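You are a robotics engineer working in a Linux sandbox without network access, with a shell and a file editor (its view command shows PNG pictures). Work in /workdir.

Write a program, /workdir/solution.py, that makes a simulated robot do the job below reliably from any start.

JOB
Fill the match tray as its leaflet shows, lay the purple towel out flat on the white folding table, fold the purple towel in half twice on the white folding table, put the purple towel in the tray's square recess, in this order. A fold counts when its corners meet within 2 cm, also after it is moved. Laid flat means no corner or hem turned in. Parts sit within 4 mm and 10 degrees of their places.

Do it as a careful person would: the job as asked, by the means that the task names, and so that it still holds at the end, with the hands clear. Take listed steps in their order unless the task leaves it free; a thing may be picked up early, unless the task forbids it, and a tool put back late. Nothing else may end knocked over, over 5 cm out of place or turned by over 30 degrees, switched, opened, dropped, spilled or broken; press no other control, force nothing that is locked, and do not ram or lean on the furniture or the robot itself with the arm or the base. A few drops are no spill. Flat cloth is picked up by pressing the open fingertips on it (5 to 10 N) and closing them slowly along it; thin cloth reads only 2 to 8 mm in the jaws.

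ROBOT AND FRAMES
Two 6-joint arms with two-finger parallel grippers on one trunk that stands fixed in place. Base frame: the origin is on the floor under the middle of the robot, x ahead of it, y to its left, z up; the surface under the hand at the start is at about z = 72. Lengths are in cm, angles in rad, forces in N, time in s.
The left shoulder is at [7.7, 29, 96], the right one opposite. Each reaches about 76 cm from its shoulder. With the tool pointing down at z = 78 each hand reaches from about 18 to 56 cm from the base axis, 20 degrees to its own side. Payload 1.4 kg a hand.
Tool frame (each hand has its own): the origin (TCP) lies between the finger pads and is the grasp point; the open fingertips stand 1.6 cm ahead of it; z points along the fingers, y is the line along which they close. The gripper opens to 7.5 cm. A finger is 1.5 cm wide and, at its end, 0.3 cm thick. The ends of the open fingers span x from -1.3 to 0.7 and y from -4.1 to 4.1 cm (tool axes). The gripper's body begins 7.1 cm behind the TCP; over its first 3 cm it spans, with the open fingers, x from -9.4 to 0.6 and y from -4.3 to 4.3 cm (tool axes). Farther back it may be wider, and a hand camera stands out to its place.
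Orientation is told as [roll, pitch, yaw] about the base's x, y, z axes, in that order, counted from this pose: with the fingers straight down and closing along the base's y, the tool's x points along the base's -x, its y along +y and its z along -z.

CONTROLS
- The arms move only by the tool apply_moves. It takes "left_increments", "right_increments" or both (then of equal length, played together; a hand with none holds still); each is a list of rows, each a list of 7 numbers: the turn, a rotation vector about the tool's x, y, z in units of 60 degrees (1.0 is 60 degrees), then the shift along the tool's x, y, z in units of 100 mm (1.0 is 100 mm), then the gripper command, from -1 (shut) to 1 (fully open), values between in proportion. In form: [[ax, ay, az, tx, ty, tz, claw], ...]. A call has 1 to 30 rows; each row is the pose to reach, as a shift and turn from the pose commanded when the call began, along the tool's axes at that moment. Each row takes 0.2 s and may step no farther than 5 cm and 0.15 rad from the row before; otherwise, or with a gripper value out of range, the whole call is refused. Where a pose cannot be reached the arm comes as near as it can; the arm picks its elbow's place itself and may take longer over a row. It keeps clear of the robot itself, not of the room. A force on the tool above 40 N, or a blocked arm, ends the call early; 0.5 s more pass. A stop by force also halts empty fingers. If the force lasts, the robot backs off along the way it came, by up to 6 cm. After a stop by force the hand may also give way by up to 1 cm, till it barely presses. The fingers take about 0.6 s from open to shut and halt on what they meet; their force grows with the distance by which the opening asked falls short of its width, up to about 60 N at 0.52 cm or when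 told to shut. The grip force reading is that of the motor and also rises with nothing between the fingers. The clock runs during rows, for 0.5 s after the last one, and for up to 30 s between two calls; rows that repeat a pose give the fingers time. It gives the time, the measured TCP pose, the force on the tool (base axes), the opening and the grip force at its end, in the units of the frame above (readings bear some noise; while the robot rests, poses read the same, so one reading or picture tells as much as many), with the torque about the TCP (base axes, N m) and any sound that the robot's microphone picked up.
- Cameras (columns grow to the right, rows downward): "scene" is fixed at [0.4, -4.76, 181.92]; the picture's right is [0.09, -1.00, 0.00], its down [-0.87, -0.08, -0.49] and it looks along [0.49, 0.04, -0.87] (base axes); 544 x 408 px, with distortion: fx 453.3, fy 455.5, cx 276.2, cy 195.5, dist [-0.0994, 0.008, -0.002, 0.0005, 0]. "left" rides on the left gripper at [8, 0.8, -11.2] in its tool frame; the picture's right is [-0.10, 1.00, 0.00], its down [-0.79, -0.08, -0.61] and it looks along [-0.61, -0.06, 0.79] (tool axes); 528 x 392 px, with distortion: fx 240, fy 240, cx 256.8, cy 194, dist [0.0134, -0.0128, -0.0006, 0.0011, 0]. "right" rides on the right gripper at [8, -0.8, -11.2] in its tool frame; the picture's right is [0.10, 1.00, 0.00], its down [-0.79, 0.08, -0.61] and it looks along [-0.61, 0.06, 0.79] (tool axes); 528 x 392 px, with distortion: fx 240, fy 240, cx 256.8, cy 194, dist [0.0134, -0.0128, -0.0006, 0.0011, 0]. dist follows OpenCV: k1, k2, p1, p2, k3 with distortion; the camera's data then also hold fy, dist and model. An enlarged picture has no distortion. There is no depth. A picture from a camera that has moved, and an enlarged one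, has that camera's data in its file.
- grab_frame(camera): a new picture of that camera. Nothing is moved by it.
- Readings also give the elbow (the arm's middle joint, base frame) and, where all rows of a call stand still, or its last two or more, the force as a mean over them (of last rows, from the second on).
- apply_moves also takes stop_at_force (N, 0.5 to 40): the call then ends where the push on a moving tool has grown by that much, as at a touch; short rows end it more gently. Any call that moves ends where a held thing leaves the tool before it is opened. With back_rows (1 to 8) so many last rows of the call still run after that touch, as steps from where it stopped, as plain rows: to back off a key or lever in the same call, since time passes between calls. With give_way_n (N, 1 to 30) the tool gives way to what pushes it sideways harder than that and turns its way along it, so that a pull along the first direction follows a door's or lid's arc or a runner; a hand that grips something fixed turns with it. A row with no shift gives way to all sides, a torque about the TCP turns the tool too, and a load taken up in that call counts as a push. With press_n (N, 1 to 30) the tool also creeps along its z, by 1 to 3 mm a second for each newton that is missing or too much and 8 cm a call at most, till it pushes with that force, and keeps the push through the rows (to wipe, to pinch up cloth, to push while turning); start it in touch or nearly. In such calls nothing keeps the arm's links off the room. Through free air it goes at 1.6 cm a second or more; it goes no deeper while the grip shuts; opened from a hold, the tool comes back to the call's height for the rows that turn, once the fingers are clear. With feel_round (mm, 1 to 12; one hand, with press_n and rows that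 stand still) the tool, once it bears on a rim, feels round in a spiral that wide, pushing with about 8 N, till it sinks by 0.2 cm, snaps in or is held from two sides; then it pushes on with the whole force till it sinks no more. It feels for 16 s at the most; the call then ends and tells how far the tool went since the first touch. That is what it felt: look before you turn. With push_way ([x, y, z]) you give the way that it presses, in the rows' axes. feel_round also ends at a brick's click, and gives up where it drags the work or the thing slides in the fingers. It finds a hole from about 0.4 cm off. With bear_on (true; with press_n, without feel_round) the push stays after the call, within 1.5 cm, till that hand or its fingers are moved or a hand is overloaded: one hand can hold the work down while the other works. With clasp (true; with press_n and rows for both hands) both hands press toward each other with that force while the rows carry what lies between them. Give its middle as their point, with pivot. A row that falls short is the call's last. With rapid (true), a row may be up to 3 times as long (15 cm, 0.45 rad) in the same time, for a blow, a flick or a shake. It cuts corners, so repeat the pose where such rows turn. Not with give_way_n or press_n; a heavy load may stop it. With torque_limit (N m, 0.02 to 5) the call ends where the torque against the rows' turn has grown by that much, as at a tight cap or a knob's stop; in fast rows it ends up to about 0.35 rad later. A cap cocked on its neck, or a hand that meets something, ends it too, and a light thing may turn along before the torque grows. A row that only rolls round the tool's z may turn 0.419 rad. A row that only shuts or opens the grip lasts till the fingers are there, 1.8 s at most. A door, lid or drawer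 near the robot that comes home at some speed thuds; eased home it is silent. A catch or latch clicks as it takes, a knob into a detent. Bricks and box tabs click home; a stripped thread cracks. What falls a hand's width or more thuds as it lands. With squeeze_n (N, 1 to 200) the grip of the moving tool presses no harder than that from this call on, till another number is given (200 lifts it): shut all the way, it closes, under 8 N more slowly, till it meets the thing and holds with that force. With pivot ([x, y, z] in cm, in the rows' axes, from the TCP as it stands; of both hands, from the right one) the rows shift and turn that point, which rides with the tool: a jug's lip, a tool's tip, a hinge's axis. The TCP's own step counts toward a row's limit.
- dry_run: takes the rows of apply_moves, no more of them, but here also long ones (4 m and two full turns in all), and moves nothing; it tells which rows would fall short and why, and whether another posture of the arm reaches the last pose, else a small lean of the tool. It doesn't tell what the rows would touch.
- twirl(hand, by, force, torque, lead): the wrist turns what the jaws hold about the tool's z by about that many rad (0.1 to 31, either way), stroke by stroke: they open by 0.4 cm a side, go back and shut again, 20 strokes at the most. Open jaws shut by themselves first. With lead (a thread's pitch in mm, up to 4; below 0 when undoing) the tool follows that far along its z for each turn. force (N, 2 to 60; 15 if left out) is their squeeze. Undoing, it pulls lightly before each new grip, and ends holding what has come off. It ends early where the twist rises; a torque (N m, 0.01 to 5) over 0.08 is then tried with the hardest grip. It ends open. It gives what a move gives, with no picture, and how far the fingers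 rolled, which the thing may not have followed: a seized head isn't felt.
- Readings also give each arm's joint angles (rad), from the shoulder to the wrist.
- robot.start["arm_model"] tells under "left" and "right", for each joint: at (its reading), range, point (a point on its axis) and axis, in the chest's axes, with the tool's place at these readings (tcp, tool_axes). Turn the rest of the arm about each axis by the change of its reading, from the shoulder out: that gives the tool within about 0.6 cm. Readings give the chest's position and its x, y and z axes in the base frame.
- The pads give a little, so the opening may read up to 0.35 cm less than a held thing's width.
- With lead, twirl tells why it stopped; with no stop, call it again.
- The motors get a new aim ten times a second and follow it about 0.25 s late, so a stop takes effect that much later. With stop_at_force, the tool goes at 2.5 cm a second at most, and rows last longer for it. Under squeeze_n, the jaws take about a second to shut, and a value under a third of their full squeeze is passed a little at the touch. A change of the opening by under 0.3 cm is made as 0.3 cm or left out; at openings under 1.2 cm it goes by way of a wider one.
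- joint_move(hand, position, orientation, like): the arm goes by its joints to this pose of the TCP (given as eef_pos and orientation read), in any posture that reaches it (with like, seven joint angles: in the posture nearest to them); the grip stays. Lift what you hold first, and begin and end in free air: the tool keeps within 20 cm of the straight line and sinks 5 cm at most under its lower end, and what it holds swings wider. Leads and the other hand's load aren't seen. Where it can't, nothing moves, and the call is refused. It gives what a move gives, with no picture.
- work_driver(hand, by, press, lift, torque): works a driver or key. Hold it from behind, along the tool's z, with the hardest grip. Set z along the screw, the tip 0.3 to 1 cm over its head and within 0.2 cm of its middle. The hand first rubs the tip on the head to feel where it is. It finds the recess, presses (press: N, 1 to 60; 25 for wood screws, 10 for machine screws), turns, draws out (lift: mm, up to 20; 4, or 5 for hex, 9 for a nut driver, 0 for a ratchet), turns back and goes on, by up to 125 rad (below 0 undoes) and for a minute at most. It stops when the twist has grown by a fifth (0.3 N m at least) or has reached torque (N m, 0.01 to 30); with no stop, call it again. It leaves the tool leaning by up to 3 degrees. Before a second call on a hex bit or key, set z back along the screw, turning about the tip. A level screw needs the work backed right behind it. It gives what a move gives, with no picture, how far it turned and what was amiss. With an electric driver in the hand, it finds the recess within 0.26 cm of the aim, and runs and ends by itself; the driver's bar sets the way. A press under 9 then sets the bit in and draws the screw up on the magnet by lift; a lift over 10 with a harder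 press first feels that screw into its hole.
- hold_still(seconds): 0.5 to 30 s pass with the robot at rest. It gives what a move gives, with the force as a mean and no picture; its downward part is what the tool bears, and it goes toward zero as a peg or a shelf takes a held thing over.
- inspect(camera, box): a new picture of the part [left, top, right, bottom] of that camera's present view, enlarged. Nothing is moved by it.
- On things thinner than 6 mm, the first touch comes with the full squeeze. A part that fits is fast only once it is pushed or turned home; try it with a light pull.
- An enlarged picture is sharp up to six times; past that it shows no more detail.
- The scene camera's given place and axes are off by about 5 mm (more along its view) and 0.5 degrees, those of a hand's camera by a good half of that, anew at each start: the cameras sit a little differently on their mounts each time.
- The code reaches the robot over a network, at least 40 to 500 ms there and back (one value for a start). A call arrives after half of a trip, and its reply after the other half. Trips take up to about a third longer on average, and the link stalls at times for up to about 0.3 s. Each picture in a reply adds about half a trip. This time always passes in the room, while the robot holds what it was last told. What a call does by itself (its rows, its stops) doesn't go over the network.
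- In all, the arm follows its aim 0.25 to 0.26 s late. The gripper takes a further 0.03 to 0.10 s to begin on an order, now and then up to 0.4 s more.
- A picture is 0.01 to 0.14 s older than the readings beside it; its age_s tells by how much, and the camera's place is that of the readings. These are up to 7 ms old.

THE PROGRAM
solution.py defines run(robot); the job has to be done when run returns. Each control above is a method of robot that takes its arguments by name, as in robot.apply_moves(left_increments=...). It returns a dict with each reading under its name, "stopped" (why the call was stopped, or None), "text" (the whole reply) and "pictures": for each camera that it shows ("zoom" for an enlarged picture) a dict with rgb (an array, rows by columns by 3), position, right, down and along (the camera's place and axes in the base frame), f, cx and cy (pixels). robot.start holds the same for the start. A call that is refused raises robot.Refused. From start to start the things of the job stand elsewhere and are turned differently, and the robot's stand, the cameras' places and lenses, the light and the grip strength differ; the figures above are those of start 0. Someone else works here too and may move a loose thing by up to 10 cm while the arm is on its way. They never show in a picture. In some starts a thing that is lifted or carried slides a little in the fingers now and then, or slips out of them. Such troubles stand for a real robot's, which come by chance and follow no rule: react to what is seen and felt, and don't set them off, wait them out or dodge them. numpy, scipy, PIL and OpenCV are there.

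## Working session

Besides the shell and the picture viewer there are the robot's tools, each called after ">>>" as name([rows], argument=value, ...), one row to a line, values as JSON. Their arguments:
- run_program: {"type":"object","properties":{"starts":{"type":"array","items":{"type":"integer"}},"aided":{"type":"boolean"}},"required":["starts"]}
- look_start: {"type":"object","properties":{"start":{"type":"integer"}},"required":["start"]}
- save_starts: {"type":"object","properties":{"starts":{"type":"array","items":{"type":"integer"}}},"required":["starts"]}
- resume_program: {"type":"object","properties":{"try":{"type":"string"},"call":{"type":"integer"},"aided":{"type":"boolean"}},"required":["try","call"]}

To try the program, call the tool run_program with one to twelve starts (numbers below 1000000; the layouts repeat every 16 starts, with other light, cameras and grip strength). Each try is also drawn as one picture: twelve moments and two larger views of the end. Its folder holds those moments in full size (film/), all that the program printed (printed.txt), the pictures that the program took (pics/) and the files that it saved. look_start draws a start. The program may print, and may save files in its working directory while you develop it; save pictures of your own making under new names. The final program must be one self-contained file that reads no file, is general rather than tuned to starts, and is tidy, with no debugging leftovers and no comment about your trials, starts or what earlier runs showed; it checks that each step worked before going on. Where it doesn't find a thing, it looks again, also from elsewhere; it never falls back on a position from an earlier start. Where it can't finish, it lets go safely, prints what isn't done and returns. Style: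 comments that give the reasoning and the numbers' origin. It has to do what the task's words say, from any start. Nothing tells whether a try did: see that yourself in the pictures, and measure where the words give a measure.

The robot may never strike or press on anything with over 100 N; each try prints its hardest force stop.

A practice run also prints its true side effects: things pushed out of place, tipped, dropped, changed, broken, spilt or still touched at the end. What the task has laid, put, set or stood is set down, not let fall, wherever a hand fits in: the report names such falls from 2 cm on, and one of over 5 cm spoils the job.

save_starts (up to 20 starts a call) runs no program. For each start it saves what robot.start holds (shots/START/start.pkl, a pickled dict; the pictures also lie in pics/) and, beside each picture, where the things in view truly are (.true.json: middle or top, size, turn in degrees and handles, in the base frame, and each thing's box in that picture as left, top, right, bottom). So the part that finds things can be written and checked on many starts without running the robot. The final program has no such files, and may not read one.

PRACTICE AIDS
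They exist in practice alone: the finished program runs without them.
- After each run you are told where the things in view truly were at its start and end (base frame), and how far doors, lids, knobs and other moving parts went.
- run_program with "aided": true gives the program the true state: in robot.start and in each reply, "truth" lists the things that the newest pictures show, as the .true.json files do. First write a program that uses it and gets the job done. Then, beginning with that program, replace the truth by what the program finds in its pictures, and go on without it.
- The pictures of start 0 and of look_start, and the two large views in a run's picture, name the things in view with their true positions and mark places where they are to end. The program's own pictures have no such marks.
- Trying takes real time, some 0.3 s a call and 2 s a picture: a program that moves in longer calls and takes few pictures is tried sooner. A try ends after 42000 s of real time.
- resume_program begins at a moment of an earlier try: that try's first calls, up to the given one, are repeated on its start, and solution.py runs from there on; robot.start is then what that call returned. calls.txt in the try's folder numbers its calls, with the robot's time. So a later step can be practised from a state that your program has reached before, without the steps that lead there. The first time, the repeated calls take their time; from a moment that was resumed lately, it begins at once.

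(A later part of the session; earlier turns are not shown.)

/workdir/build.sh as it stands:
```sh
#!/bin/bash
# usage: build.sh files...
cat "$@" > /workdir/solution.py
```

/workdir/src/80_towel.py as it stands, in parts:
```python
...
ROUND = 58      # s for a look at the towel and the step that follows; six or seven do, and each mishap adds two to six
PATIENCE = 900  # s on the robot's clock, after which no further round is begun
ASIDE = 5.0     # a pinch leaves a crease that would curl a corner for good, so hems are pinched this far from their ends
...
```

>>> run_program(starts=[161,163,164,165,166,167,168,169,170,171,172,173], aided=false)

```text
start 161: the program ran to its end; ended at 727 s after 378 calls; force stops 0; side effects: none; picture: runs/049_start161/film.png
truly, at the start (base frame, cm): red match ball middle [29.0, -11.8, 75.8], turned -89.0 degrees; yellow match ball middle [37.0, -11.7, 75.8], turned -89.0 degrees; white match ball middle [42.1, 8.8, 75.1], turned -98.0 degrees; blue match chalk middle [28.1, 1.2, 73.3], turned -21.0 degrees; green match chalk middle [31.2, -20.7, 73.3], turned -73.0 degrees; sand shot timer middle [22.7, -18.2, 74.5], turned 144.0 degrees; capped tip pick middle [49.0, -20.1, 74.1], turned -7.0 degrees; round tip shaper middle [39.4, -1.2, 73.5], turned -28.0 degrees; purple towel middle [57.8, -1.1, 73.9], its own corners [[51.2, -2.5, 72.5], [53.2, -11.8, 72.3], [59.5, -9.4, 73.4], [64.9, 8.4, 72.6]], 35% lying open; white folding table top [54.0, 25.0, 72.0], turned -90.0 degrees; tray's square recess top [33.0, -34.9, 72.4], turned -90.0 degrees; black ball rest middle [37.0, -11.7, 72.6], turned -89.0 degrees; wooden match tray middle [39.5, -34.9, 72.9], turned -90.0 degrees
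truly, at the end (base frame, cm): red match ball middle [46.3, -34.9, 75.9], turned 166.0 degrees; yellow match ball middle [46.3, -41.9, 75.9], turned -178.0 degrees; white match ball middle [46.3, -27.9, 75.9], turned -141.0 degrees; blue match chalk middle [53.2, -26.3, 73.7], turned -90.0 degrees; green match chalk middle [53.2, -30.7, 73.7], turned 0.0 degrees; sand shot timer middle [53.4, -35.0, 74.9], turned 9.0 degrees; capped tip pick middle [53.3, -38.9, 74.5], turned -117.0 degrees; round tip shaper middle [53.3, -43.1, 73.9], turned 3.0 degrees; purple towel middle [32.6, -34.5, 73.7], its own corners [[25.7, -29.7, 74.5], [26.7, -28.0, 73.7], [26.2, -28.8, 73.3], [25.8, -29.4, 72.8]], 27% lying open; white folding table top [54.0, 25.0, 72.0], turned -90.0 degrees; tray's square recess top [33.0, -34.9, 72.4], turned -90.0 degrees; green t-shirt middle [36.9, 57.0, 75.5], its own corners (two of the hem, then the upper outer ends) [[28.8, 57.5, 72.2], [36.4, 59.3, 72.1], [38.5, 47.2, 72.1], [30.8, 64.3, 72.3]], the middle of its top edge [46.1, 51.7, 72.2], 17% lying open; wooden match tray middle [39.5, -34.9, 72.9], turned -90.0 degrees
After fold 1 the corners lie 0.9 cm apart, and 1.6 cm are expected in the recess.
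After fold 2 the corners lie 1.8 cm apart, and 2.2 cm are expected in the recess.
In the recess the corners lie 2.1 cm apart.
Stopped, because the corners were not seen to meet in the recess. Not done: fold it in half again, put it in the recess.

start 163: the program ran to its end; ended at 625 s after 355 calls; force stops 0; side effects: none; picture: runs/049_start163/film.png
truly, at the start (base frame, cm): red match ball middle [21.0, 4.0, 75.8], turned -90.0 degrees; yellow match ball middle [29.0, 4.0, 75.8], turned -90.0 degrees; white match ball middle [26.0, 20.7, 75.1], turned 10.0 degrees; blue match chalk middle [17.5, -4.0, 73.3], turned -117.0 degrees; green match chalk middle [56.3, -2.7, 73.3], turned -47.0 degrees; sand shot timer middle [56.0, 22.7, 74.5], turned -58.0 degrees; capped tip pick middle [22.6, -2.6, 74.1], turned 118.0 degrees; round tip shaper middle [36.6, 11.9, 73.5], turned 70.0 degrees; purple towel middle [54.8, 10.0, 73.9], its own corners [[48.2, 9.1, 72.3], [53.5, 2.0, 72.4], [57.9, 1.8, 72.6], [60.2, 23.8, 72.8]], 39% lying open; white folding table top [49.0, 40.0, 72.0], turned -90.0 degrees; tray's square recess top [28.0, -19.9, 72.4], turned -90.0 degrees; black ball rest middle [29.0, 4.0, 72.6], turned -90.0 degrees; wooden match tray middle [34.5, -19.9, 72.9], turned -90.0 degrees
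truly, at the end (base frame, cm): red match ball middle [41.3, -19.9, 75.9], turned -15.0 degrees; yellow match ball middle [41.3, -26.9, 75.9], turned 148.0 degrees; white match ball middle [41.3, -12.9, 75.9], turned -34.0 degrees; blue match chalk middle [48.4, -11.5, 73.7], turned 180.0 degrees; green match chalk middle [48.4, -15.7, 73.7], turned 0.0 degrees; sand shot timer middle [48.2, -20.2, 74.9], turned -59.0 degrees; capped tip pick middle [48.3, -24.0, 74.5], turned -32.0 degrees; round tip shaper middle [48.3, -28.2, 73.9], turned -48.0 degrees; purple towel middle [28.3, -18.9, 73.7], its own corners [[21.6, -13.8, 72.8], [21.5, -14.6, 75.1], [21.3, -13.7, 74.1], [21.8, -13.1, 73.2]], 26% lying open; white folding table top [49.0, 40.0, 72.0], turned -90.0 degrees; tray's square recess top [28.0, -19.9, 72.4], turned -90.0 degrees; green t-shirt middle [31.9, 72.0, 75.5], its own corners (two of the hem, then the upper outer ends) [[23.8, 72.5, 72.2], [31.4, 74.3, 72.1], [33.5, 62.2, 72.1], [25.8, 79.3, 72.3]], the middle of its top edge [41.1, 66.7, 72.2], 17% lying open
After fold 1 the corners lie 0.9 cm apart, and 1.5 cm are expected in the recess.
After fold 2 the corners lie 1.2 cm apart, and 1.4 cm are expected in the recess.
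In the recess the corners lie 1.6 cm apart.
The job is done.

start 164: the program ran to its end; ended at 567 s after 340 calls; force stops 0; side effects: none; picture: runs/049_start164/film.png
truly, at the start (base frame, cm): red match ball middle [26.0, -6.0, 75.8], turned -90.0 degrees; yellow match ball middle [34.0, -6.0, 75.8], turned -90.0 degrees; white match ball middle [44.7, -11.8, 75.1], turned -9.0 degrees; blue match chalk middle [25.7, 9.4, 73.3], turned -170.0 degrees; green match chalk middle [26.9, 4.0, 73.3], turned 47.0 degrees; sand shot timer middle [36.0, 4.0, 74.5], turned 8.0 degrees; capped tip pick middle [25.6, -13.5, 74.1], turned -20.0 degrees; round tip shaper middle [34.4, -12.9, 73.5], turned -36.0 degrees; purple towel middle [58.7, -4.6, 73.8], its own corners [[51.8, -5.5, 72.4], [57.3, -12.7, 72.4], [62.6, -12.3, 72.3], [63.9, 9.1, 72.7]], 41% lying open; white folding table top [54.0, 30.0, 72.0], turned -90.0 degrees; tray's square recess top [33.0, -29.9, 72.4], turned -90.0 degrees; black ball rest middle [34.0, -6.0, 72.6], turned -90.0 degrees; wooden match tray middle [39.5, -29.9, 72.9], turned -90.0 degrees
truly, at the end (base frame, cm): red match ball middle [46.3, -29.9, 75.9], turned -150.0 degrees; yellow match ball middle [46.3, -36.9, 75.9], turned 165.0 degrees; white match ball middle [46.3, -22.9, 75.9], turned -22.0 degrees; blue match chalk middle [53.2, -21.3, 73.7], turned 90.0 degrees; green match chalk middle [53.3, -25.9, 73.7], turned 90.0 degrees; sand shot timer middle [53.4, -30.2, 74.9], turned -82.0 degrees; capped tip pick middle [53.3, -33.9, 74.5], turned -155.0 degrees; round tip shaper middle [53.2, -38.3, 73.9], turned 25.0 degrees; purple towel middle [32.4, -29.5, 73.7], its own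 corners [[25.9, -24.5, 74.5], [26.4, -22.9, 73.6], [25.6, -23.8, 73.2], [25.6, -24.4, 72.7]], 27% lying open; white folding table top [54.0, 30.0, 72.0], turned -90.0 degrees; tray's square recess top [33.0, -29.9, 72.4], turned -90.0 degrees; green t-shirt middle [36.9, 62.0, 75.5], its own corners (two of the hem, then the upper outer ends) [[28.8, 62.5, 72.2], [36.4, 64.3, 72.1], [38.5, 52.2, 72.1], [30.8, 69.3, 72.3]], the middle of its top edge [46.1, 56.7, 72.2], 17% lying open; wooden match tray middle [39.5, -29.9, 72.9], turned -90.0 degrees
After fold 1 the corners lie 0.7 cm apart, and 1.5 cm are expected in the recess.
After fold 2 the corners lie 1.3 cm apart, and 1.7 cm are expected in the recess.
In the recess the corners lie 1.7 cm apart.
The job is done.

start 165: the program ran to its end; ended at 921 s after 488 calls; force stops 0; side effects: none; picture: runs/049_start165/film.png
truly, at the start (base frame, cm): red match ball middle [21.0, -11.0, 75.8], turned -90.0 degrees; yellow match ball middle [28.7, -18.0, 75.1], turned 3.0 degrees; white match ball middle [43.7, -10.0, 75.1], turned -14.0 degrees; blue match chalk middle [18.2, 7.3, 73.3], turned -127.0 degrees; green match chalk middle [24.4, -0.5, 73.3], turned 61.0 degrees; sand shot timer middle [35.4, -17.7, 74.5], turned -98.0 degrees; capped tip pick middle [30.8, 1.4, 74.1], turned 61.0 degrees; round tip shaper middle [42.4, -18.8, 73.5], turned -80.0 degrees; purple towel middle [53.7, -7.1, 73.9], its own corners [[48.2, -7.6, 72.4], [53.3, -16.6, 72.5], [58.4, -14.7, 72.3], [57.6, 4.3, 72.8]], 36% lying open; white folding table top [49.0, 25.0, 72.0], turned -90.0 degrees; tray's square recess top [28.0, -34.9, 72.4], turned -90.0 degrees; black ball rest middle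 [29.0, -11.0, 72.6], turned -90.0 degrees; wooden match tray middle [34.5, -34.9, 72.9], turned -90.0 degrees
truly, at the end (base frame, cm): red match ball middle [41.3, -34.9, 75.9], turned -177.0 degrees; yellow match ball middle [41.3, -41.9, 75.9], turned -102.0 degrees; white match ball middle [41.3, -27.9, 75.9], turned -30.0 degrees; blue match chalk middle [48.3, -26.3, 73.7], turned -90.0 degrees; green match chalk middle [48.3, -30.9, 73.7], turned -90.0 degrees; sand shot timer middle [48.2, -35.2, 74.9], turned -173.0 degrees; capped tip pick middle [48.2, -39.1, 74.5], turned -44.0 degrees; round tip shaper middle [48.2, -43.3, 73.9], turned -155.0 degrees; purple towel middle [28.5, -33.7, 73.7], its own corners [[21.6, -29.0, 72.9], [22.2, -28.7, 75.2], [21.7, -28.4, 74.1], [21.6, -28.1, 73.4]], 25% lying open; white folding table top [49.0, 25.0, 72.0], turned -90.0 degrees; green t-shirt middle [31.9, 57.0, 75.5], its own corners (two of the hem, then the upper outer ends) [[23.8, 57.5, 72.2], [31.4, 59.3, 72.1], [33.5, 47.2, 72.1], [25.8, 64.3, 72.3]], the middle of its top edge [41.1, 51.7, 72.2], 17% lying open; wooden match tray middle [34.5, -34.9, 72.9], turned -90.0 degrees; folded green t-shirt middle [32.3, 86.5, 75.1], turned -89.0 degrees; folded green t-shirt middle [33.2, 85.8, 73.0], turned -91.0 degrees
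After fold 1 the corners lie 1.4 cm apart, and 1.2 cm are expected in the recess.
After fold 2 the corners lie 1.0 cm apart, and 1.0 cm are expected in the recess.
In the recess the corners lie 0.9 cm apart.
The job is done.

start 166: the program ran to its end; ended at 715 s after 409 calls; force stops 0; side effects: none; picture: runs/049_start166/film.png
truly, at the start (base frame, cm): red match ball middle [27.9, 10.9, 75.1], turned -159.0 degrees; yellow match ball middle [34.0, -6.0, 75.8], turned -90.0 degrees; white match ball middle [42.0, -6.0, 75.8], turned -90.0 degrees; blue match chalk middle [25.2, -12.6, 73.3], turned 175.0 degrees; green match chalk middle [47.4, -14.2, 73.3], turned 49.0 degrees; sand shot timer middle [37.2, 1.3, 74.5], turned -72.0 degrees; capped tip pick middle [42.0, -13.1, 74.1], turned -145.0 degrees; round tip shaper middle [35.7, 10.6, 73.5], turned -54.0 degrees; purple towel middle [59.9, -3.0, 73.9], its own corners [[53.3, -4.0, 72.3], [58.6, -11.1, 72.3], [62.7, -11.3, 72.7], [65.3, 10.8, 72.8]], 39% lying open; white folding table top [54.0, 30.0, 72.0], turned -90.0 degrees; tray's square recess top [33.0, -29.9, 72.4], turned -90.0 degrees; black ball rest middle [34.0, -6.0, 72.6], turned -90.0 degrees; wooden match tray middle [39.5, -29.9, 72.9], turned -90.0 degrees; match tray leaflet middle [79.3, -15.1, 85.3], turned -88.0 degrees
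truly, at the end (base frame, cm): red match ball middle [46.3, -29.9, 75.9], turned 86.0 degrees; yellow match ball middle [46.3, -36.9, 75.9], turned 166.0 degrees; white match ball middle [46.3, -22.9, 75.9], turned -104.0 degrees; blue match chalk middle [53.2, -21.4, 73.7], turned 89.0 degrees; green match chalk middle [53.3, -25.9, 73.7], turned 89.0 degrees; sand shot timer middle [53.4, -30.2, 74.9], turned -162.0 degrees; capped tip pick middle [53.3, -34.0, 74.5], turned 113.0 degrees; round tip shaper middle [53.3, -38.2, 73.9], turned 170.0 degrees; purple towel middle [32.2, -29.3, 73.7], its own corners [[25.7, -25.2, 74.5], [25.8, -23.0, 73.8], [25.1, -23.5, 73.3], [25.5, -24.1, 72.8]], 26% lying open; white folding table top [54.0, 30.0, 72.0], turned -90.0 degrees; tray's square recess top [33.0, -29.9, 72.4], turned -90.0 degrees; green t-shirt middle [36.9, 62.0, 75.5], its own corners (two of the hem, then the upper outer ends) [[28.8, 62.5, 72.2], [36.4, 64.3, 72.1], [38.5, 52.2, 72.1], [30.8, 69.3, 72.3]], the middle of its top edge [46.1, 56.7, 72.2], 17% lying open; wooden match tray middle [39.5, -29.9, 72.9], turned -90.0 degrees
After fold 1 the corners lie 0.7 cm apart, and 1.7 cm are expected in the recess.
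After fold 2 the corners lie 1.6 cm apart, and 1.9 cm are expected in the recess.
In the recess the corners lie 2.3 cm apart.
Stopped, because the corners were not seen to meet in the recess. Not done: fold it in half again, put it in the recess.

start 167: the program ran to its end; ended at 588 s after 336 calls; force stops 0; side effects: none; picture: runs/049_start167/film.png
truly, at the start (base frame, cm): red match ball middle [19.5, -10.2, 75.8], turned -101.0 degrees; yellow match ball middle [27.3, -11.8, 75.8], turned -101.0 degrees; white match ball middle [19.6, 4.1, 75.1], turned 173.0 degrees; blue match chalk middle [41.7, 7.5, 73.3], turned -148.0 degrees; green match chalk middle [33.3, 8.0, 73.3], turned -46.0 degrees; sand shot timer middle [34.0, -0.4, 74.5], turned -110.0 degrees; capped tip pick middle [32.7, -19.8, 74.1], turned -4.0 degrees; round tip shaper middle [43.6, -13.3, 73.5], turned 27.0 degrees; purple towel middle [54.4, -3.6, 73.7], its own corners [[48.4, -4.5, 72.3], [53.3, -12.3, 72.4], [59.7, -11.2, 72.4], [58.3, 10.3, 72.8]], 43% lying open; white folding table top [49.0, 25.0, 72.0], turned -90.0 degrees; tray's square recess top [28.0, -34.9, 72.4], turned -90.0 degrees; black ball rest middle [27.3, -11.8, 72.6], turned -101.0 degrees; wooden match tray middle [34.5, -34.9, 72.9], turned -90.0 degrees; match tray leaflet middle [75.0, -20.9, 85.3], turned -89.0 degrees
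truly, at the end (base frame, cm): red match ball middle [41.3, -34.9, 75.9], turned -144.0 degrees; yellow match ball middle [41.3, -41.9, 75.9], turned 138.0 degrees; white match ball middle [41.3, -27.9, 75.9], turned 172.0 degrees; blue match chalk middle [48.2, -26.3, 73.7], turned -90.0 degrees; green match chalk middle [48.4, -30.9, 73.7], turned 180.0 degrees; sand shot timer middle [48.2, -35.1, 74.9], turned 160.0 degrees; capped tip pick middle [48.2, -39.1, 74.5], turned -89.0 degrees; round tip shaper middle [48.2, -43.2, 73.9], turned -65.0 degrees; purple towel middle [28.9, -34.2, 73.7], its own corners [[22.4, -28.1, 74.3], [22.5, -28.4, 73.7], [22.1, -29.3, 72.7], [22.1, -29.8, 75.0]], 26% lying open; white folding table top [49.0, 25.0, 72.0], turned -90.0 degrees; tray's square recess top [28.0, -34.9, 72.4], turned -90.0 degrees; green t-shirt middle [31.9, 57.0, 75.5], its own corners (two of the hem, then the upper outer ends) [[23.8, 57.5, 72.2], [31.4, 59.3, 72.1], [33.5, 47.2, 72.1], [25.8, 64.3, 72.3]], the middle of its top edge [41.1, 51.7, 72.2], 17% lying open; wooden match tray middle [34.5, -34.9, 72.9], turned -90.0 degrees
After fold 1 the corners lie 0.9 cm apart, and 1.4 cm are expected in the recess.
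After fold 2 the corners lie 1.3 cm apart, and 1.8 cm are expected in the recess.
In the recess the corners lie 1.8 cm apart.
The job is done.

start 168: the program ran to its end; ended at 776 s after 382 calls; force stops 0; side effects: none; picture: runs/049_start168/film.png
truly, at the start (base frame, cm): red match ball middle [21.0, -11.0, 75.8], turned -90.0 degrees; yellow match ball middle [35.6, -18.1, 75.1], turned 35.0 degrees; white match ball middle [46.0, 11.0, 75.1], turned 67.0 degrees; blue match chalk middle [52.7, -17.9, 73.3], turned -174.0 degrees; green match chalk middle [25.4, 9.2, 73.3], turned 116.0 degrees; sand shot timer middle [45.8, -19.7, 74.5], turned -12.0 degrees; capped tip pick middle [25.2, -18.6, 74.1], turned -94.0 degrees; round tip shaper middle [36.6, 6.8, 73.5], turned -158.0 degrees; purple towel middle [52.7, -6.8, 74.1], its own corners [[47.9, -7.4, 72.4], [51.5, -15.9, 72.5], [57.8, -14.4, 72.3], [57.6, 4.3, 72.8]], 36% lying open; white folding table top [49.0, 25.0, 72.0], turned -90.0 degrees; tray's square recess top [28.0, -34.9, 72.4], turned -90.0 degrees; black ball rest middle [29.0, -11.0, 72.6], turned -90.0 degrees; wooden match tray middle [34.5, -34.9, 72.9], turned -90.0 degrees; match tray leaflet middle [73.5, -17.5, 85.3], turned -92.0 degrees
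truly, at the end (base frame, cm): red match ball middle [41.3, -34.9, 75.9], turned -180.0 degrees; yellow match ball middle [41.3, -41.9, 75.9], turned -39.0 degrees; white match ball middle [41.3, -27.9, 75.9], turned 23.0 degrees; blue match chalk middle [48.3, -26.4, 73.7], turned -177.0 degrees; green match chalk middle [48.3, -30.8, 73.7], turned 89.0 degrees; sand shot timer middle [48.3, -35.2, 74.9], turned -88.0 degrees; capped tip pick middle [48.2, -39.0, 74.5], turned 146.0 degrees; round tip shaper middle [48.4, -43.3, 73.9], turned 113.0 degrees; purple towel middle [28.2, -33.5, 73.7], its own corners [[21.7, -28.9, 74.5], [22.0, -27.3, 73.7], [21.3, -27.9, 73.2], [21.2, -28.8, 72.7]], 26% lying open; white folding table top [49.0, 25.0, 72.0], turned -90.0 degrees; tray's square recess top [28.0, -34.9, 72.4], turned -90.0 degrees; green t-shirt middle [31.9, 57.0, 75.5], its own corners (two of the hem, then the upper outer ends) [[23.8, 57.5, 72.2], [31.4, 59.3, 72.1], [33.5, 47.2, 72.1], [25.8, 64.3, 72.3]], the middle of its top edge [41.1, 51.7, 72.2], 17% lying open; wooden match tray middle [34.5, -34.9, 72.9], turned -90.0 degrees
After fold 1 the corners lie 1.0 cm apart, and 1.4 cm are expected in the recess.
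After fold 2 the corners lie 1.5 cm apart, and 1.9 cm are expected in the recess.
In the recess the corners lie 1.8 cm apart.
The job is done.

start 169: the program ran to its end; ended at 911 s after 507 calls; force stops 0; side effects: none; picture: runs/049_start169/film.png
truly, at the start (base frame, cm): red match ball middle [24.0, -3.4, 75.8], turned -90.0 degrees; yellow match ball middle [32.0, -3.4, 75.8], turned -90.0 degrees; white match ball middle [40.0, -3.3, 75.8], turned -90.0 degrees; blue match chalk middle [26.5, -10.1, 73.3], turned -87.0 degrees; green match chalk middle [36.9, -14.8, 73.3], turned 81.0 degrees; sand shot timer middle [49.4, 9.6, 74.5], turned 91.0 degrees; capped tip pick middle [33.2, 3.6, 74.1], turned -157.0 degrees; round tip shaper middle [59.8, -11.4, 73.5], turned -91.0 degrees; purple towel middle [57.7, -1.8, 74.1], its own corners [[52.9, -2.4, 72.4], [56.5, -10.9, 72.5], [62.8, -9.4, 72.3], [62.6, 9.3, 72.8]], 36% lying open; white folding table top [54.0, 30.0, 72.0], turned -90.0 degrees; tray's square recess top [33.0, -29.9, 72.4], turned -90.0 degrees; black ball rest middle [32.0, -3.4, 72.6], turned -90.0 degrees; wooden match tray middle [39.5, -29.9, 72.9], turned -90.0 degrees; match tray leaflet middle [77.5, -21.4, 85.3], turned -90.0 degrees
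truly, at the end (base frame, cm): red match ball middle [46.3, -29.9, 75.9], turned -150.0 degrees; yellow match ball middle [46.3, -36.9, 75.9], turned 165.0 degrees; white match ball middle [46.3, -22.9, 75.9], turned -120.0 degrees; blue match chalk middle [53.2, -21.3, 73.7], turned 180.0 degrees; green match chalk middle [53.3, -25.9, 73.7], turned 180.0 degrees; sand shot timer middle [53.4, -30.1, 74.9], turned 5.0 degrees; capped tip pick middle [53.3, -34.0, 74.5], turned -117.0 degrees; round tip shaper middle [53.3, -38.2, 73.9], turned -28.0 degrees; purple towel middle [32.4, -29.3, 73.7], its own corners [[26.3, -23.3, 73.2], [25.7, -24.2, 72.7], [25.8, -24.3, 74.5], [26.5, -22.8, 73.8]], 26% lying open; white folding table top [54.0, 30.0, 72.0], turned -90.0 degrees; tray's square recess top [33.0, -29.9, 72.4], turned -90.0 degrees; green t-shirt middle [36.9, 62.0, 75.5], its own corners (two of the hem, then the upper outer ends) [[28.8, 62.5, 72.2], [36.4, 64.3, 72.1], [38.5, 52.2, 72.1], [30.8, 69.3, 72.3]], the middle of its top edge [46.1, 56.7, 72.2], 17% lying open; wooden match tray middle [39.5, -29.9, 72.9], turned -90.0 degrees
After fold 1 the corners lie 1.2 cm apart, and 1.4 cm are expected in the recess.
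After fold 2 the corners lie 1.5 cm apart, and 2.1 cm are expected in the recess.
In the recess the corners lie 2.0 cm apart.
After fold 1 the corners lie 1.3 cm apart, and 2.8 cm are expected in the recess.
After fold 1 the corners lie 1.0 cm apart, and 1.5 cm are expected in the recess.
After fold 2 the corners lie 1.3 cm apart, and 1.8 cm are expected in the recess.
In the recess the corners lie 1.9 cm apart.
The job is done.

start 170: the program ran to its end; ended at 902 s after 524 calls; force stops 0; side effects: none; picture: runs/049_start170/film.png
truly, at the start (base frame, cm): red match ball middle [24.1, -6.3, 75.8], turned -92.0 degrees; yellow match ball middle [41.2, 13.2, 75.1], turned -19.0 degrees; white match ball middle [37.2, 3.1, 75.1], turned -73.0 degrees; blue match chalk middle [23.8, -16.4, 73.3], turned -79.0 degrees; green match chalk middle [33.2, -16.3, 73.3], turned -79.0 degrees; sand shot timer middle [49.9, -14.5, 74.5], turned -73.0 degrees; capped tip pick middle [28.6, -14.6, 74.1], turned 87.0 degrees; round tip shaper middle [48.2, -7.0, 73.5], turned -84.0 degrees; purple towel middle [58.7, 3.3, 73.8], its own corners [[52.2, 2.7, 72.4], [57.7, -4.5, 72.4], [62.7, -4.2, 72.3], [64.5, 16.2, 72.7]], 39% lying open; white folding table top [54.0, 30.0, 72.0], turned -90.0 degrees; tray's square recess top [33.0, -29.9, 72.4], turned -90.0 degrees; black ball rest middle [32.1, -6.6, 72.6], turned -92.0 degrees; wooden match tray middle [39.5, -29.9, 72.9], turned -90.0 degrees
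truly, at the end (base frame, cm): red match ball middle [46.3, -29.9, 75.9], turned 136.0 degrees; yellow match ball middle [46.3, -36.9, 75.9], turned -125.0 degrees; white match ball middle [46.3, -22.9, 75.9], turned -103.0 degrees; blue match chalk middle [53.2, -21.3, 73.7], turned -180.0 degrees; green match chalk middle [53.3, -25.8, 73.7], turned 90.0 degrees; sand shot timer middle [53.4, -30.1, 74.9], turned -133.0 degrees; capped tip pick middle [53.3, -34.0, 74.5], turned 134.0 degrees; round tip shaper middle [53.4, -38.2, 73.9], turned -26.0 degrees; purple towel middle [32.0, -29.3, 73.7], its own corners [[25.5, -23.6, 73.2], [25.4, -23.9, 72.7], [25.7, -24.3, 74.5], [26.0, -22.7, 73.8]], 26% lying open; white folding table top [54.0, 30.0, 72.0], turned -90.0 degrees; tray's square recess top [33.0, -29.9, 72.4], turned -90.0 degrees; green t-shirt middle [36.9, 62.0, 75.5], its own corners (two of the hem, then the upper outer ends) [[28.8, 62.5, 72.2], [36.4, 64.3, 72.1], [38.5, 52.2, 72.1], [30.8, 69.3, 72.3]], the middle of its top edge [46.1, 56.7, 72.2], 17% lying open; wooden match tray middle [39.5, -29.9, 72.9], turned -90.0 degrees
After fold 1 the corners lie 1.3 cm apart, and 1.5 cm are expected in the recess.
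After fold 2 the corners lie 1.4 cm apart, and 1.9 cm are expected in the recess.
In the recess the corners lie 2.0 cm apart.
After fold 1 the corners lie 1.6 cm apart, and 3.0 cm are expected in the recess.
After fold 1 the corners lie 1.8 cm apart, and 2.2 cm are expected in the recess.
After fold 1 the corners lie 0.9 cm apart, and 1.5 cm are expected in the recess.
After fold 2 the corners lie 1.2 cm apart, and 1.6 cm are expected in the recess.
In the recess the corners lie 1.8 cm apart.
The job is done.

start 171: the program ran to its end; ended at 823 s after 430 calls; force stops 0; side effects: none; picture: runs/049_start171/film.png
truly, at the start (base frame, cm): red match ball middle [20.1, 3.1, 75.8], turned -91.0 degrees; yellow match ball middle [28.1, 3.0, 75.8], turned -91.0 degrees; white match ball middle [36.1, 2.8, 75.8], turned -91.0 degrees; blue match chalk middle [41.7, 13.4, 73.3], turned -37.0 degrees; green match chalk middle [21.9, -3.7, 73.3], turned -94.0 degrees; sand shot timer middle [31.4, -3.3, 74.5], turned -92.0 degrees; capped tip pick middle [50.8, -6.1, 74.1], turned -13.0 degrees; round tip shaper middle [43.6, 0.2, 73.5], turned -72.0 degrees; purple towel middle [54.0, 11.7, 73.9], its own corners [[48.3, 11.2, 72.4], [53.5, 3.4, 72.4], [59.7, 4.6, 72.3], [58.1, 24.6, 72.8]], 41% lying open; white folding table top [49.0, 40.0, 72.0], turned -90.0 degrees; tray's square recess top [28.0, -19.9, 72.4], turned -90.0 degrees; wooden match tray middle [34.5, -19.9, 72.9], turned -90.0 degrees; black ball rest middle [28.1, 3.0, 72.6], turned -91.0 degrees; match tray leaflet middle [74.9, -7.4, 85.3], turned -92.0 degrees
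truly, at the end (base frame, cm): red match ball middle [41.3, -19.9, 75.9], turned 14.0 degrees; yellow match ball middle [41.3, -26.9, 75.9], turned -135.0 degrees; white match ball middle [41.3, -12.9, 75.9], turned -107.0 degrees; blue match chalk middle [48.3, -11.4, 73.7], turned 0.0 degrees; green match chalk middle [48.2, -15.9, 73.7], turned -90.0 degrees; sand shot timer middle [48.2, -20.0, 74.9], turned -75.0 degrees; capped tip pick middle [48.3, -24.0, 74.5], turned 44.0 degrees; round tip shaper middle [48.3, -28.2, 73.9], turned -162.0 degrees; purple towel middle [29.3, -19.8, 73.7], its own corners [[23.2, -13.9, 74.5], [23.8, -13.2, 73.8], [23.8, -13.1, 73.2], [22.4, -15.5, 74.8]], 26% lying open; white folding table top [49.0, 40.0, 72.0], turned -90.0 degrees; tray's square recess top [28.0, -19.9, 72.4], turned -90.0 degrees; green t-shirt middle [31.9, 72.0, 75.5], its own corners (two of the hem, then the upper outer ends) [[23.8, 72.5, 72.2], [31.4, 74.3, 72.1], [33.5, 62.2, 72.1], [25.8, 79.3, 72.3]], the middle of its top edge [41.1, 66.7, 72.2], 17% lying open
After fold 1 the corners lie 0.7 cm apart, and 1.5 cm are expected in the recess.
After fold 2 the corners lie 0.9 cm apart, and 1.6 cm are expected in the recess.
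In the recess the corners lie 3.1 cm apart.
Stopped, because the corners were not seen to meet in the recess. Not done: fold it in half again, put it in the recess.

start 172: the program ran to its end; ended at 933 s after 497 calls; force stops 0; side effects: none; picture: runs/049_start172/film.png
truly, at the start (base frame, cm): red match ball middle [19.7, -15.6, 75.8], turned -89.0 degrees; yellow match ball middle [36.2, -4.8, 75.1], turned -25.0 degrees; white match ball middle [44.0, -18.5, 75.1], turned -142.0 degrees; blue match chalk middle [45.8, -25.3, 73.3], turned 113.0 degrees; green match chalk middle [26.3, -23.4, 73.3], turned -165.0 degrees; sand shot timer middle [31.3, -22.9, 74.5], turned 16.0 degrees; capped tip pick middle [24.4, 0.0, 74.1], turned -43.0 degrees; round tip shaper middle [54.4, -26.1, 73.5], turned -79.0 degrees; purple towel middle [53.2, -11.8, 74.0], its own corners [[47.9, -12.4, 72.4], [52.5, -21.3, 72.5], [57.7, -19.5, 72.3], [57.6, -0.7, 72.8]], 36% lying open; white folding table top [49.0, 20.0, 72.0], turned -90.0 degrees; tray's square recess top [28.0, -39.9, 72.4], turned -90.0 degrees; black ball rest middle [27.7, -15.5, 72.6], turned -89.0 degrees; wooden match tray middle [34.5, -39.9, 72.9], turned -90.0 degrees
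truly, at the end (base frame, cm): red match ball middle [41.3, -39.9, 75.9], turned -178.0 degrees; yellow match ball middle [41.3, -46.9, 75.9], turned -127.0 degrees; white match ball middle [41.3, -32.9, 75.9], turned -158.0 degrees; blue match chalk middle [48.4, -31.5, 73.7], turned 90.0 degrees; green match chalk middle [48.3, -35.9, 73.7], turned -179.0 degrees; sand shot timer middle [48.2, -40.2, 74.9], turned -43.0 degrees; capped tip pick middle [48.2, -44.0, 74.5], turned -178.0 degrees; round tip shaper middle [48.2, -48.2, 73.9], turned -156.0 degrees; purple towel middle [33.1, 11.7, 73.3], its own corners [[26.3, 17.0, 72.9], [27.3, 18.1, 72.3], [26.6, 16.7, 74.3], [27.4, 18.7, 73.5]], 27% lying open; white folding table top [49.0, 20.0, 72.0], turned -90.0 degrees; green t-shirt middle [31.9, 52.0, 75.5], its own corners (two of the hem, then the upper outer ends) [[23.8, 52.5, 72.2], [31.4, 54.3, 72.1], [33.5, 42.2, 72.1], [25.8, 59.3, 72.3]], the middle of its top edge [41.1, 46.7, 72.2], 17% lying open; wooden match tray middle [34.5, -39.9, 72.9], turned -90.0 degrees; folded green t-shirt middle [32.3, 81.5, 75.1], turned -89.0 degrees; folded green t-shirt middle [33.2, 80.8, 73.0], turned -91.0 degrees
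After fold 1 the corners lie 1.1 cm apart, and 1.3 cm are expected in the recess.
After fold 2 the corners lie 1.2 cm apart, and 1.6 cm are expected in the recess.
In the recess the corners lie 1.9 cm apart.
After fold 1 the corners lie 1.8 cm apart, and 3.1 cm are expected in the recess.
After fold 1 the corners lie 1.7 cm apart, and 1.9 cm are expected in the recess.
Stopped, because the towel would not stay folded. Not done: put it in the recess.

start 173: the program ran to its end; ended at 748 s after 409 calls; force stops 2, the hardest at 40 N; side effects: none; picture: runs/049_start173/film.png
truly, at the start (base frame, cm): red match ball middle [35.2, 13.6, 75.1], turned 89.0 degrees; yellow match ball middle [34.0, -6.0, 75.8], turned -90.0 degrees; white match ball middle [42.0, -6.0, 75.8], turned -90.0 degrees; blue match chalk middle [24.1, -16.3, 73.3], turned -98.0 degrees; green match chalk middle [28.8, -14.9, 73.3], turned -20.0 degrees; sand shot timer middle [47.2, 2.6, 74.5], turned -118.0 degrees; capped tip pick middle [37.6, -14.4, 74.1], turned -85.0 degrees; round tip shaper middle [49.8, -9.6, 73.5], turned -164.0 degrees; purple towel middle [58.6, -3.7, 74.0], its own corners [[52.6, -4.9, 72.4], [57.6, -12.9, 72.3], [60.5, -12.0, 72.7], [64.7, 9.1, 72.5]], 39% lying open; white folding table top [54.0, 30.0, 72.0], turned -90.0 degrees; tray's square recess top [33.0, -29.9, 72.4], turned -90.0 degrees; black ball rest middle [34.0, -6.0, 72.6], turned -90.0 degrees; wooden match tray middle [39.5, -29.9, 72.9], turned -90.0 degrees; match tray leaflet middle [78.9, -18.6, 85.3], turned -90.0 degrees
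truly, at the end (base frame, cm): red match ball middle [46.3, -29.9, 75.9], turned -40.0 degrees; yellow match ball middle [46.3, -36.9, 75.9], turned 165.0 degrees; white match ball middle [46.3, -22.9, 75.9], turned -105.0 degrees; blue match chalk middle [53.2, -21.3, 73.7], turned 180.0 degrees; green match chalk middle [53.2, -25.9, 73.7], turned 0.0 degrees; sand shot timer middle [53.2, -30.1, 74.9], turned 136.0 degrees; capped tip pick middle [53.4, -34.0, 74.5], turned 170.0 degrees; round tip shaper middle [53.2, -38.3, 73.9], turned -45.0 degrees; purple towel middle [31.9, -29.3, 73.7], its own corners [[25.1, -24.4, 72.7], [25.8, -24.4, 74.9], [25.4, -23.6, 74.0], [25.4, -23.1, 73.2]], 26% lying open; white folding table top [54.0, 30.0, 72.0], turned -90.0 degrees; tray's square recess top [33.0, -29.9, 72.4], turned -90.0 degrees; green t-shirt middle [36.9, 62.0, 75.5], its own corners (two of the hem, then the upper outer ends) [[28.8, 62.5, 72.2], [36.4, 64.3, 72.1], [38.5, 52.2, 72.1], [30.8, 69.3, 72.3]], the middle of its top edge [46.1, 56.7, 72.2], 17% lying open; wooden match tray middle [39.5, -29.9, 72.9], turned -90.0 degrees
After fold 1 the corners lie 1.1 cm apart, and 1.5 cm are expected in the recess.
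After fold 2 the corners lie 0.5 cm apart, and 1.4 cm are expected in the recess.
After fold 2 the corners lie 0.9 cm apart, and 1.5 cm are expected in the recess.
After fold 2 the corners lie 1.1 cm apart, and 1.6 cm are expected in the recess.
In the recess the corners lie 2.1 cm apart.
Stopped, because the corners were not seen to meet in the recess. Not done: fold it in half again, put it in the recess.
```

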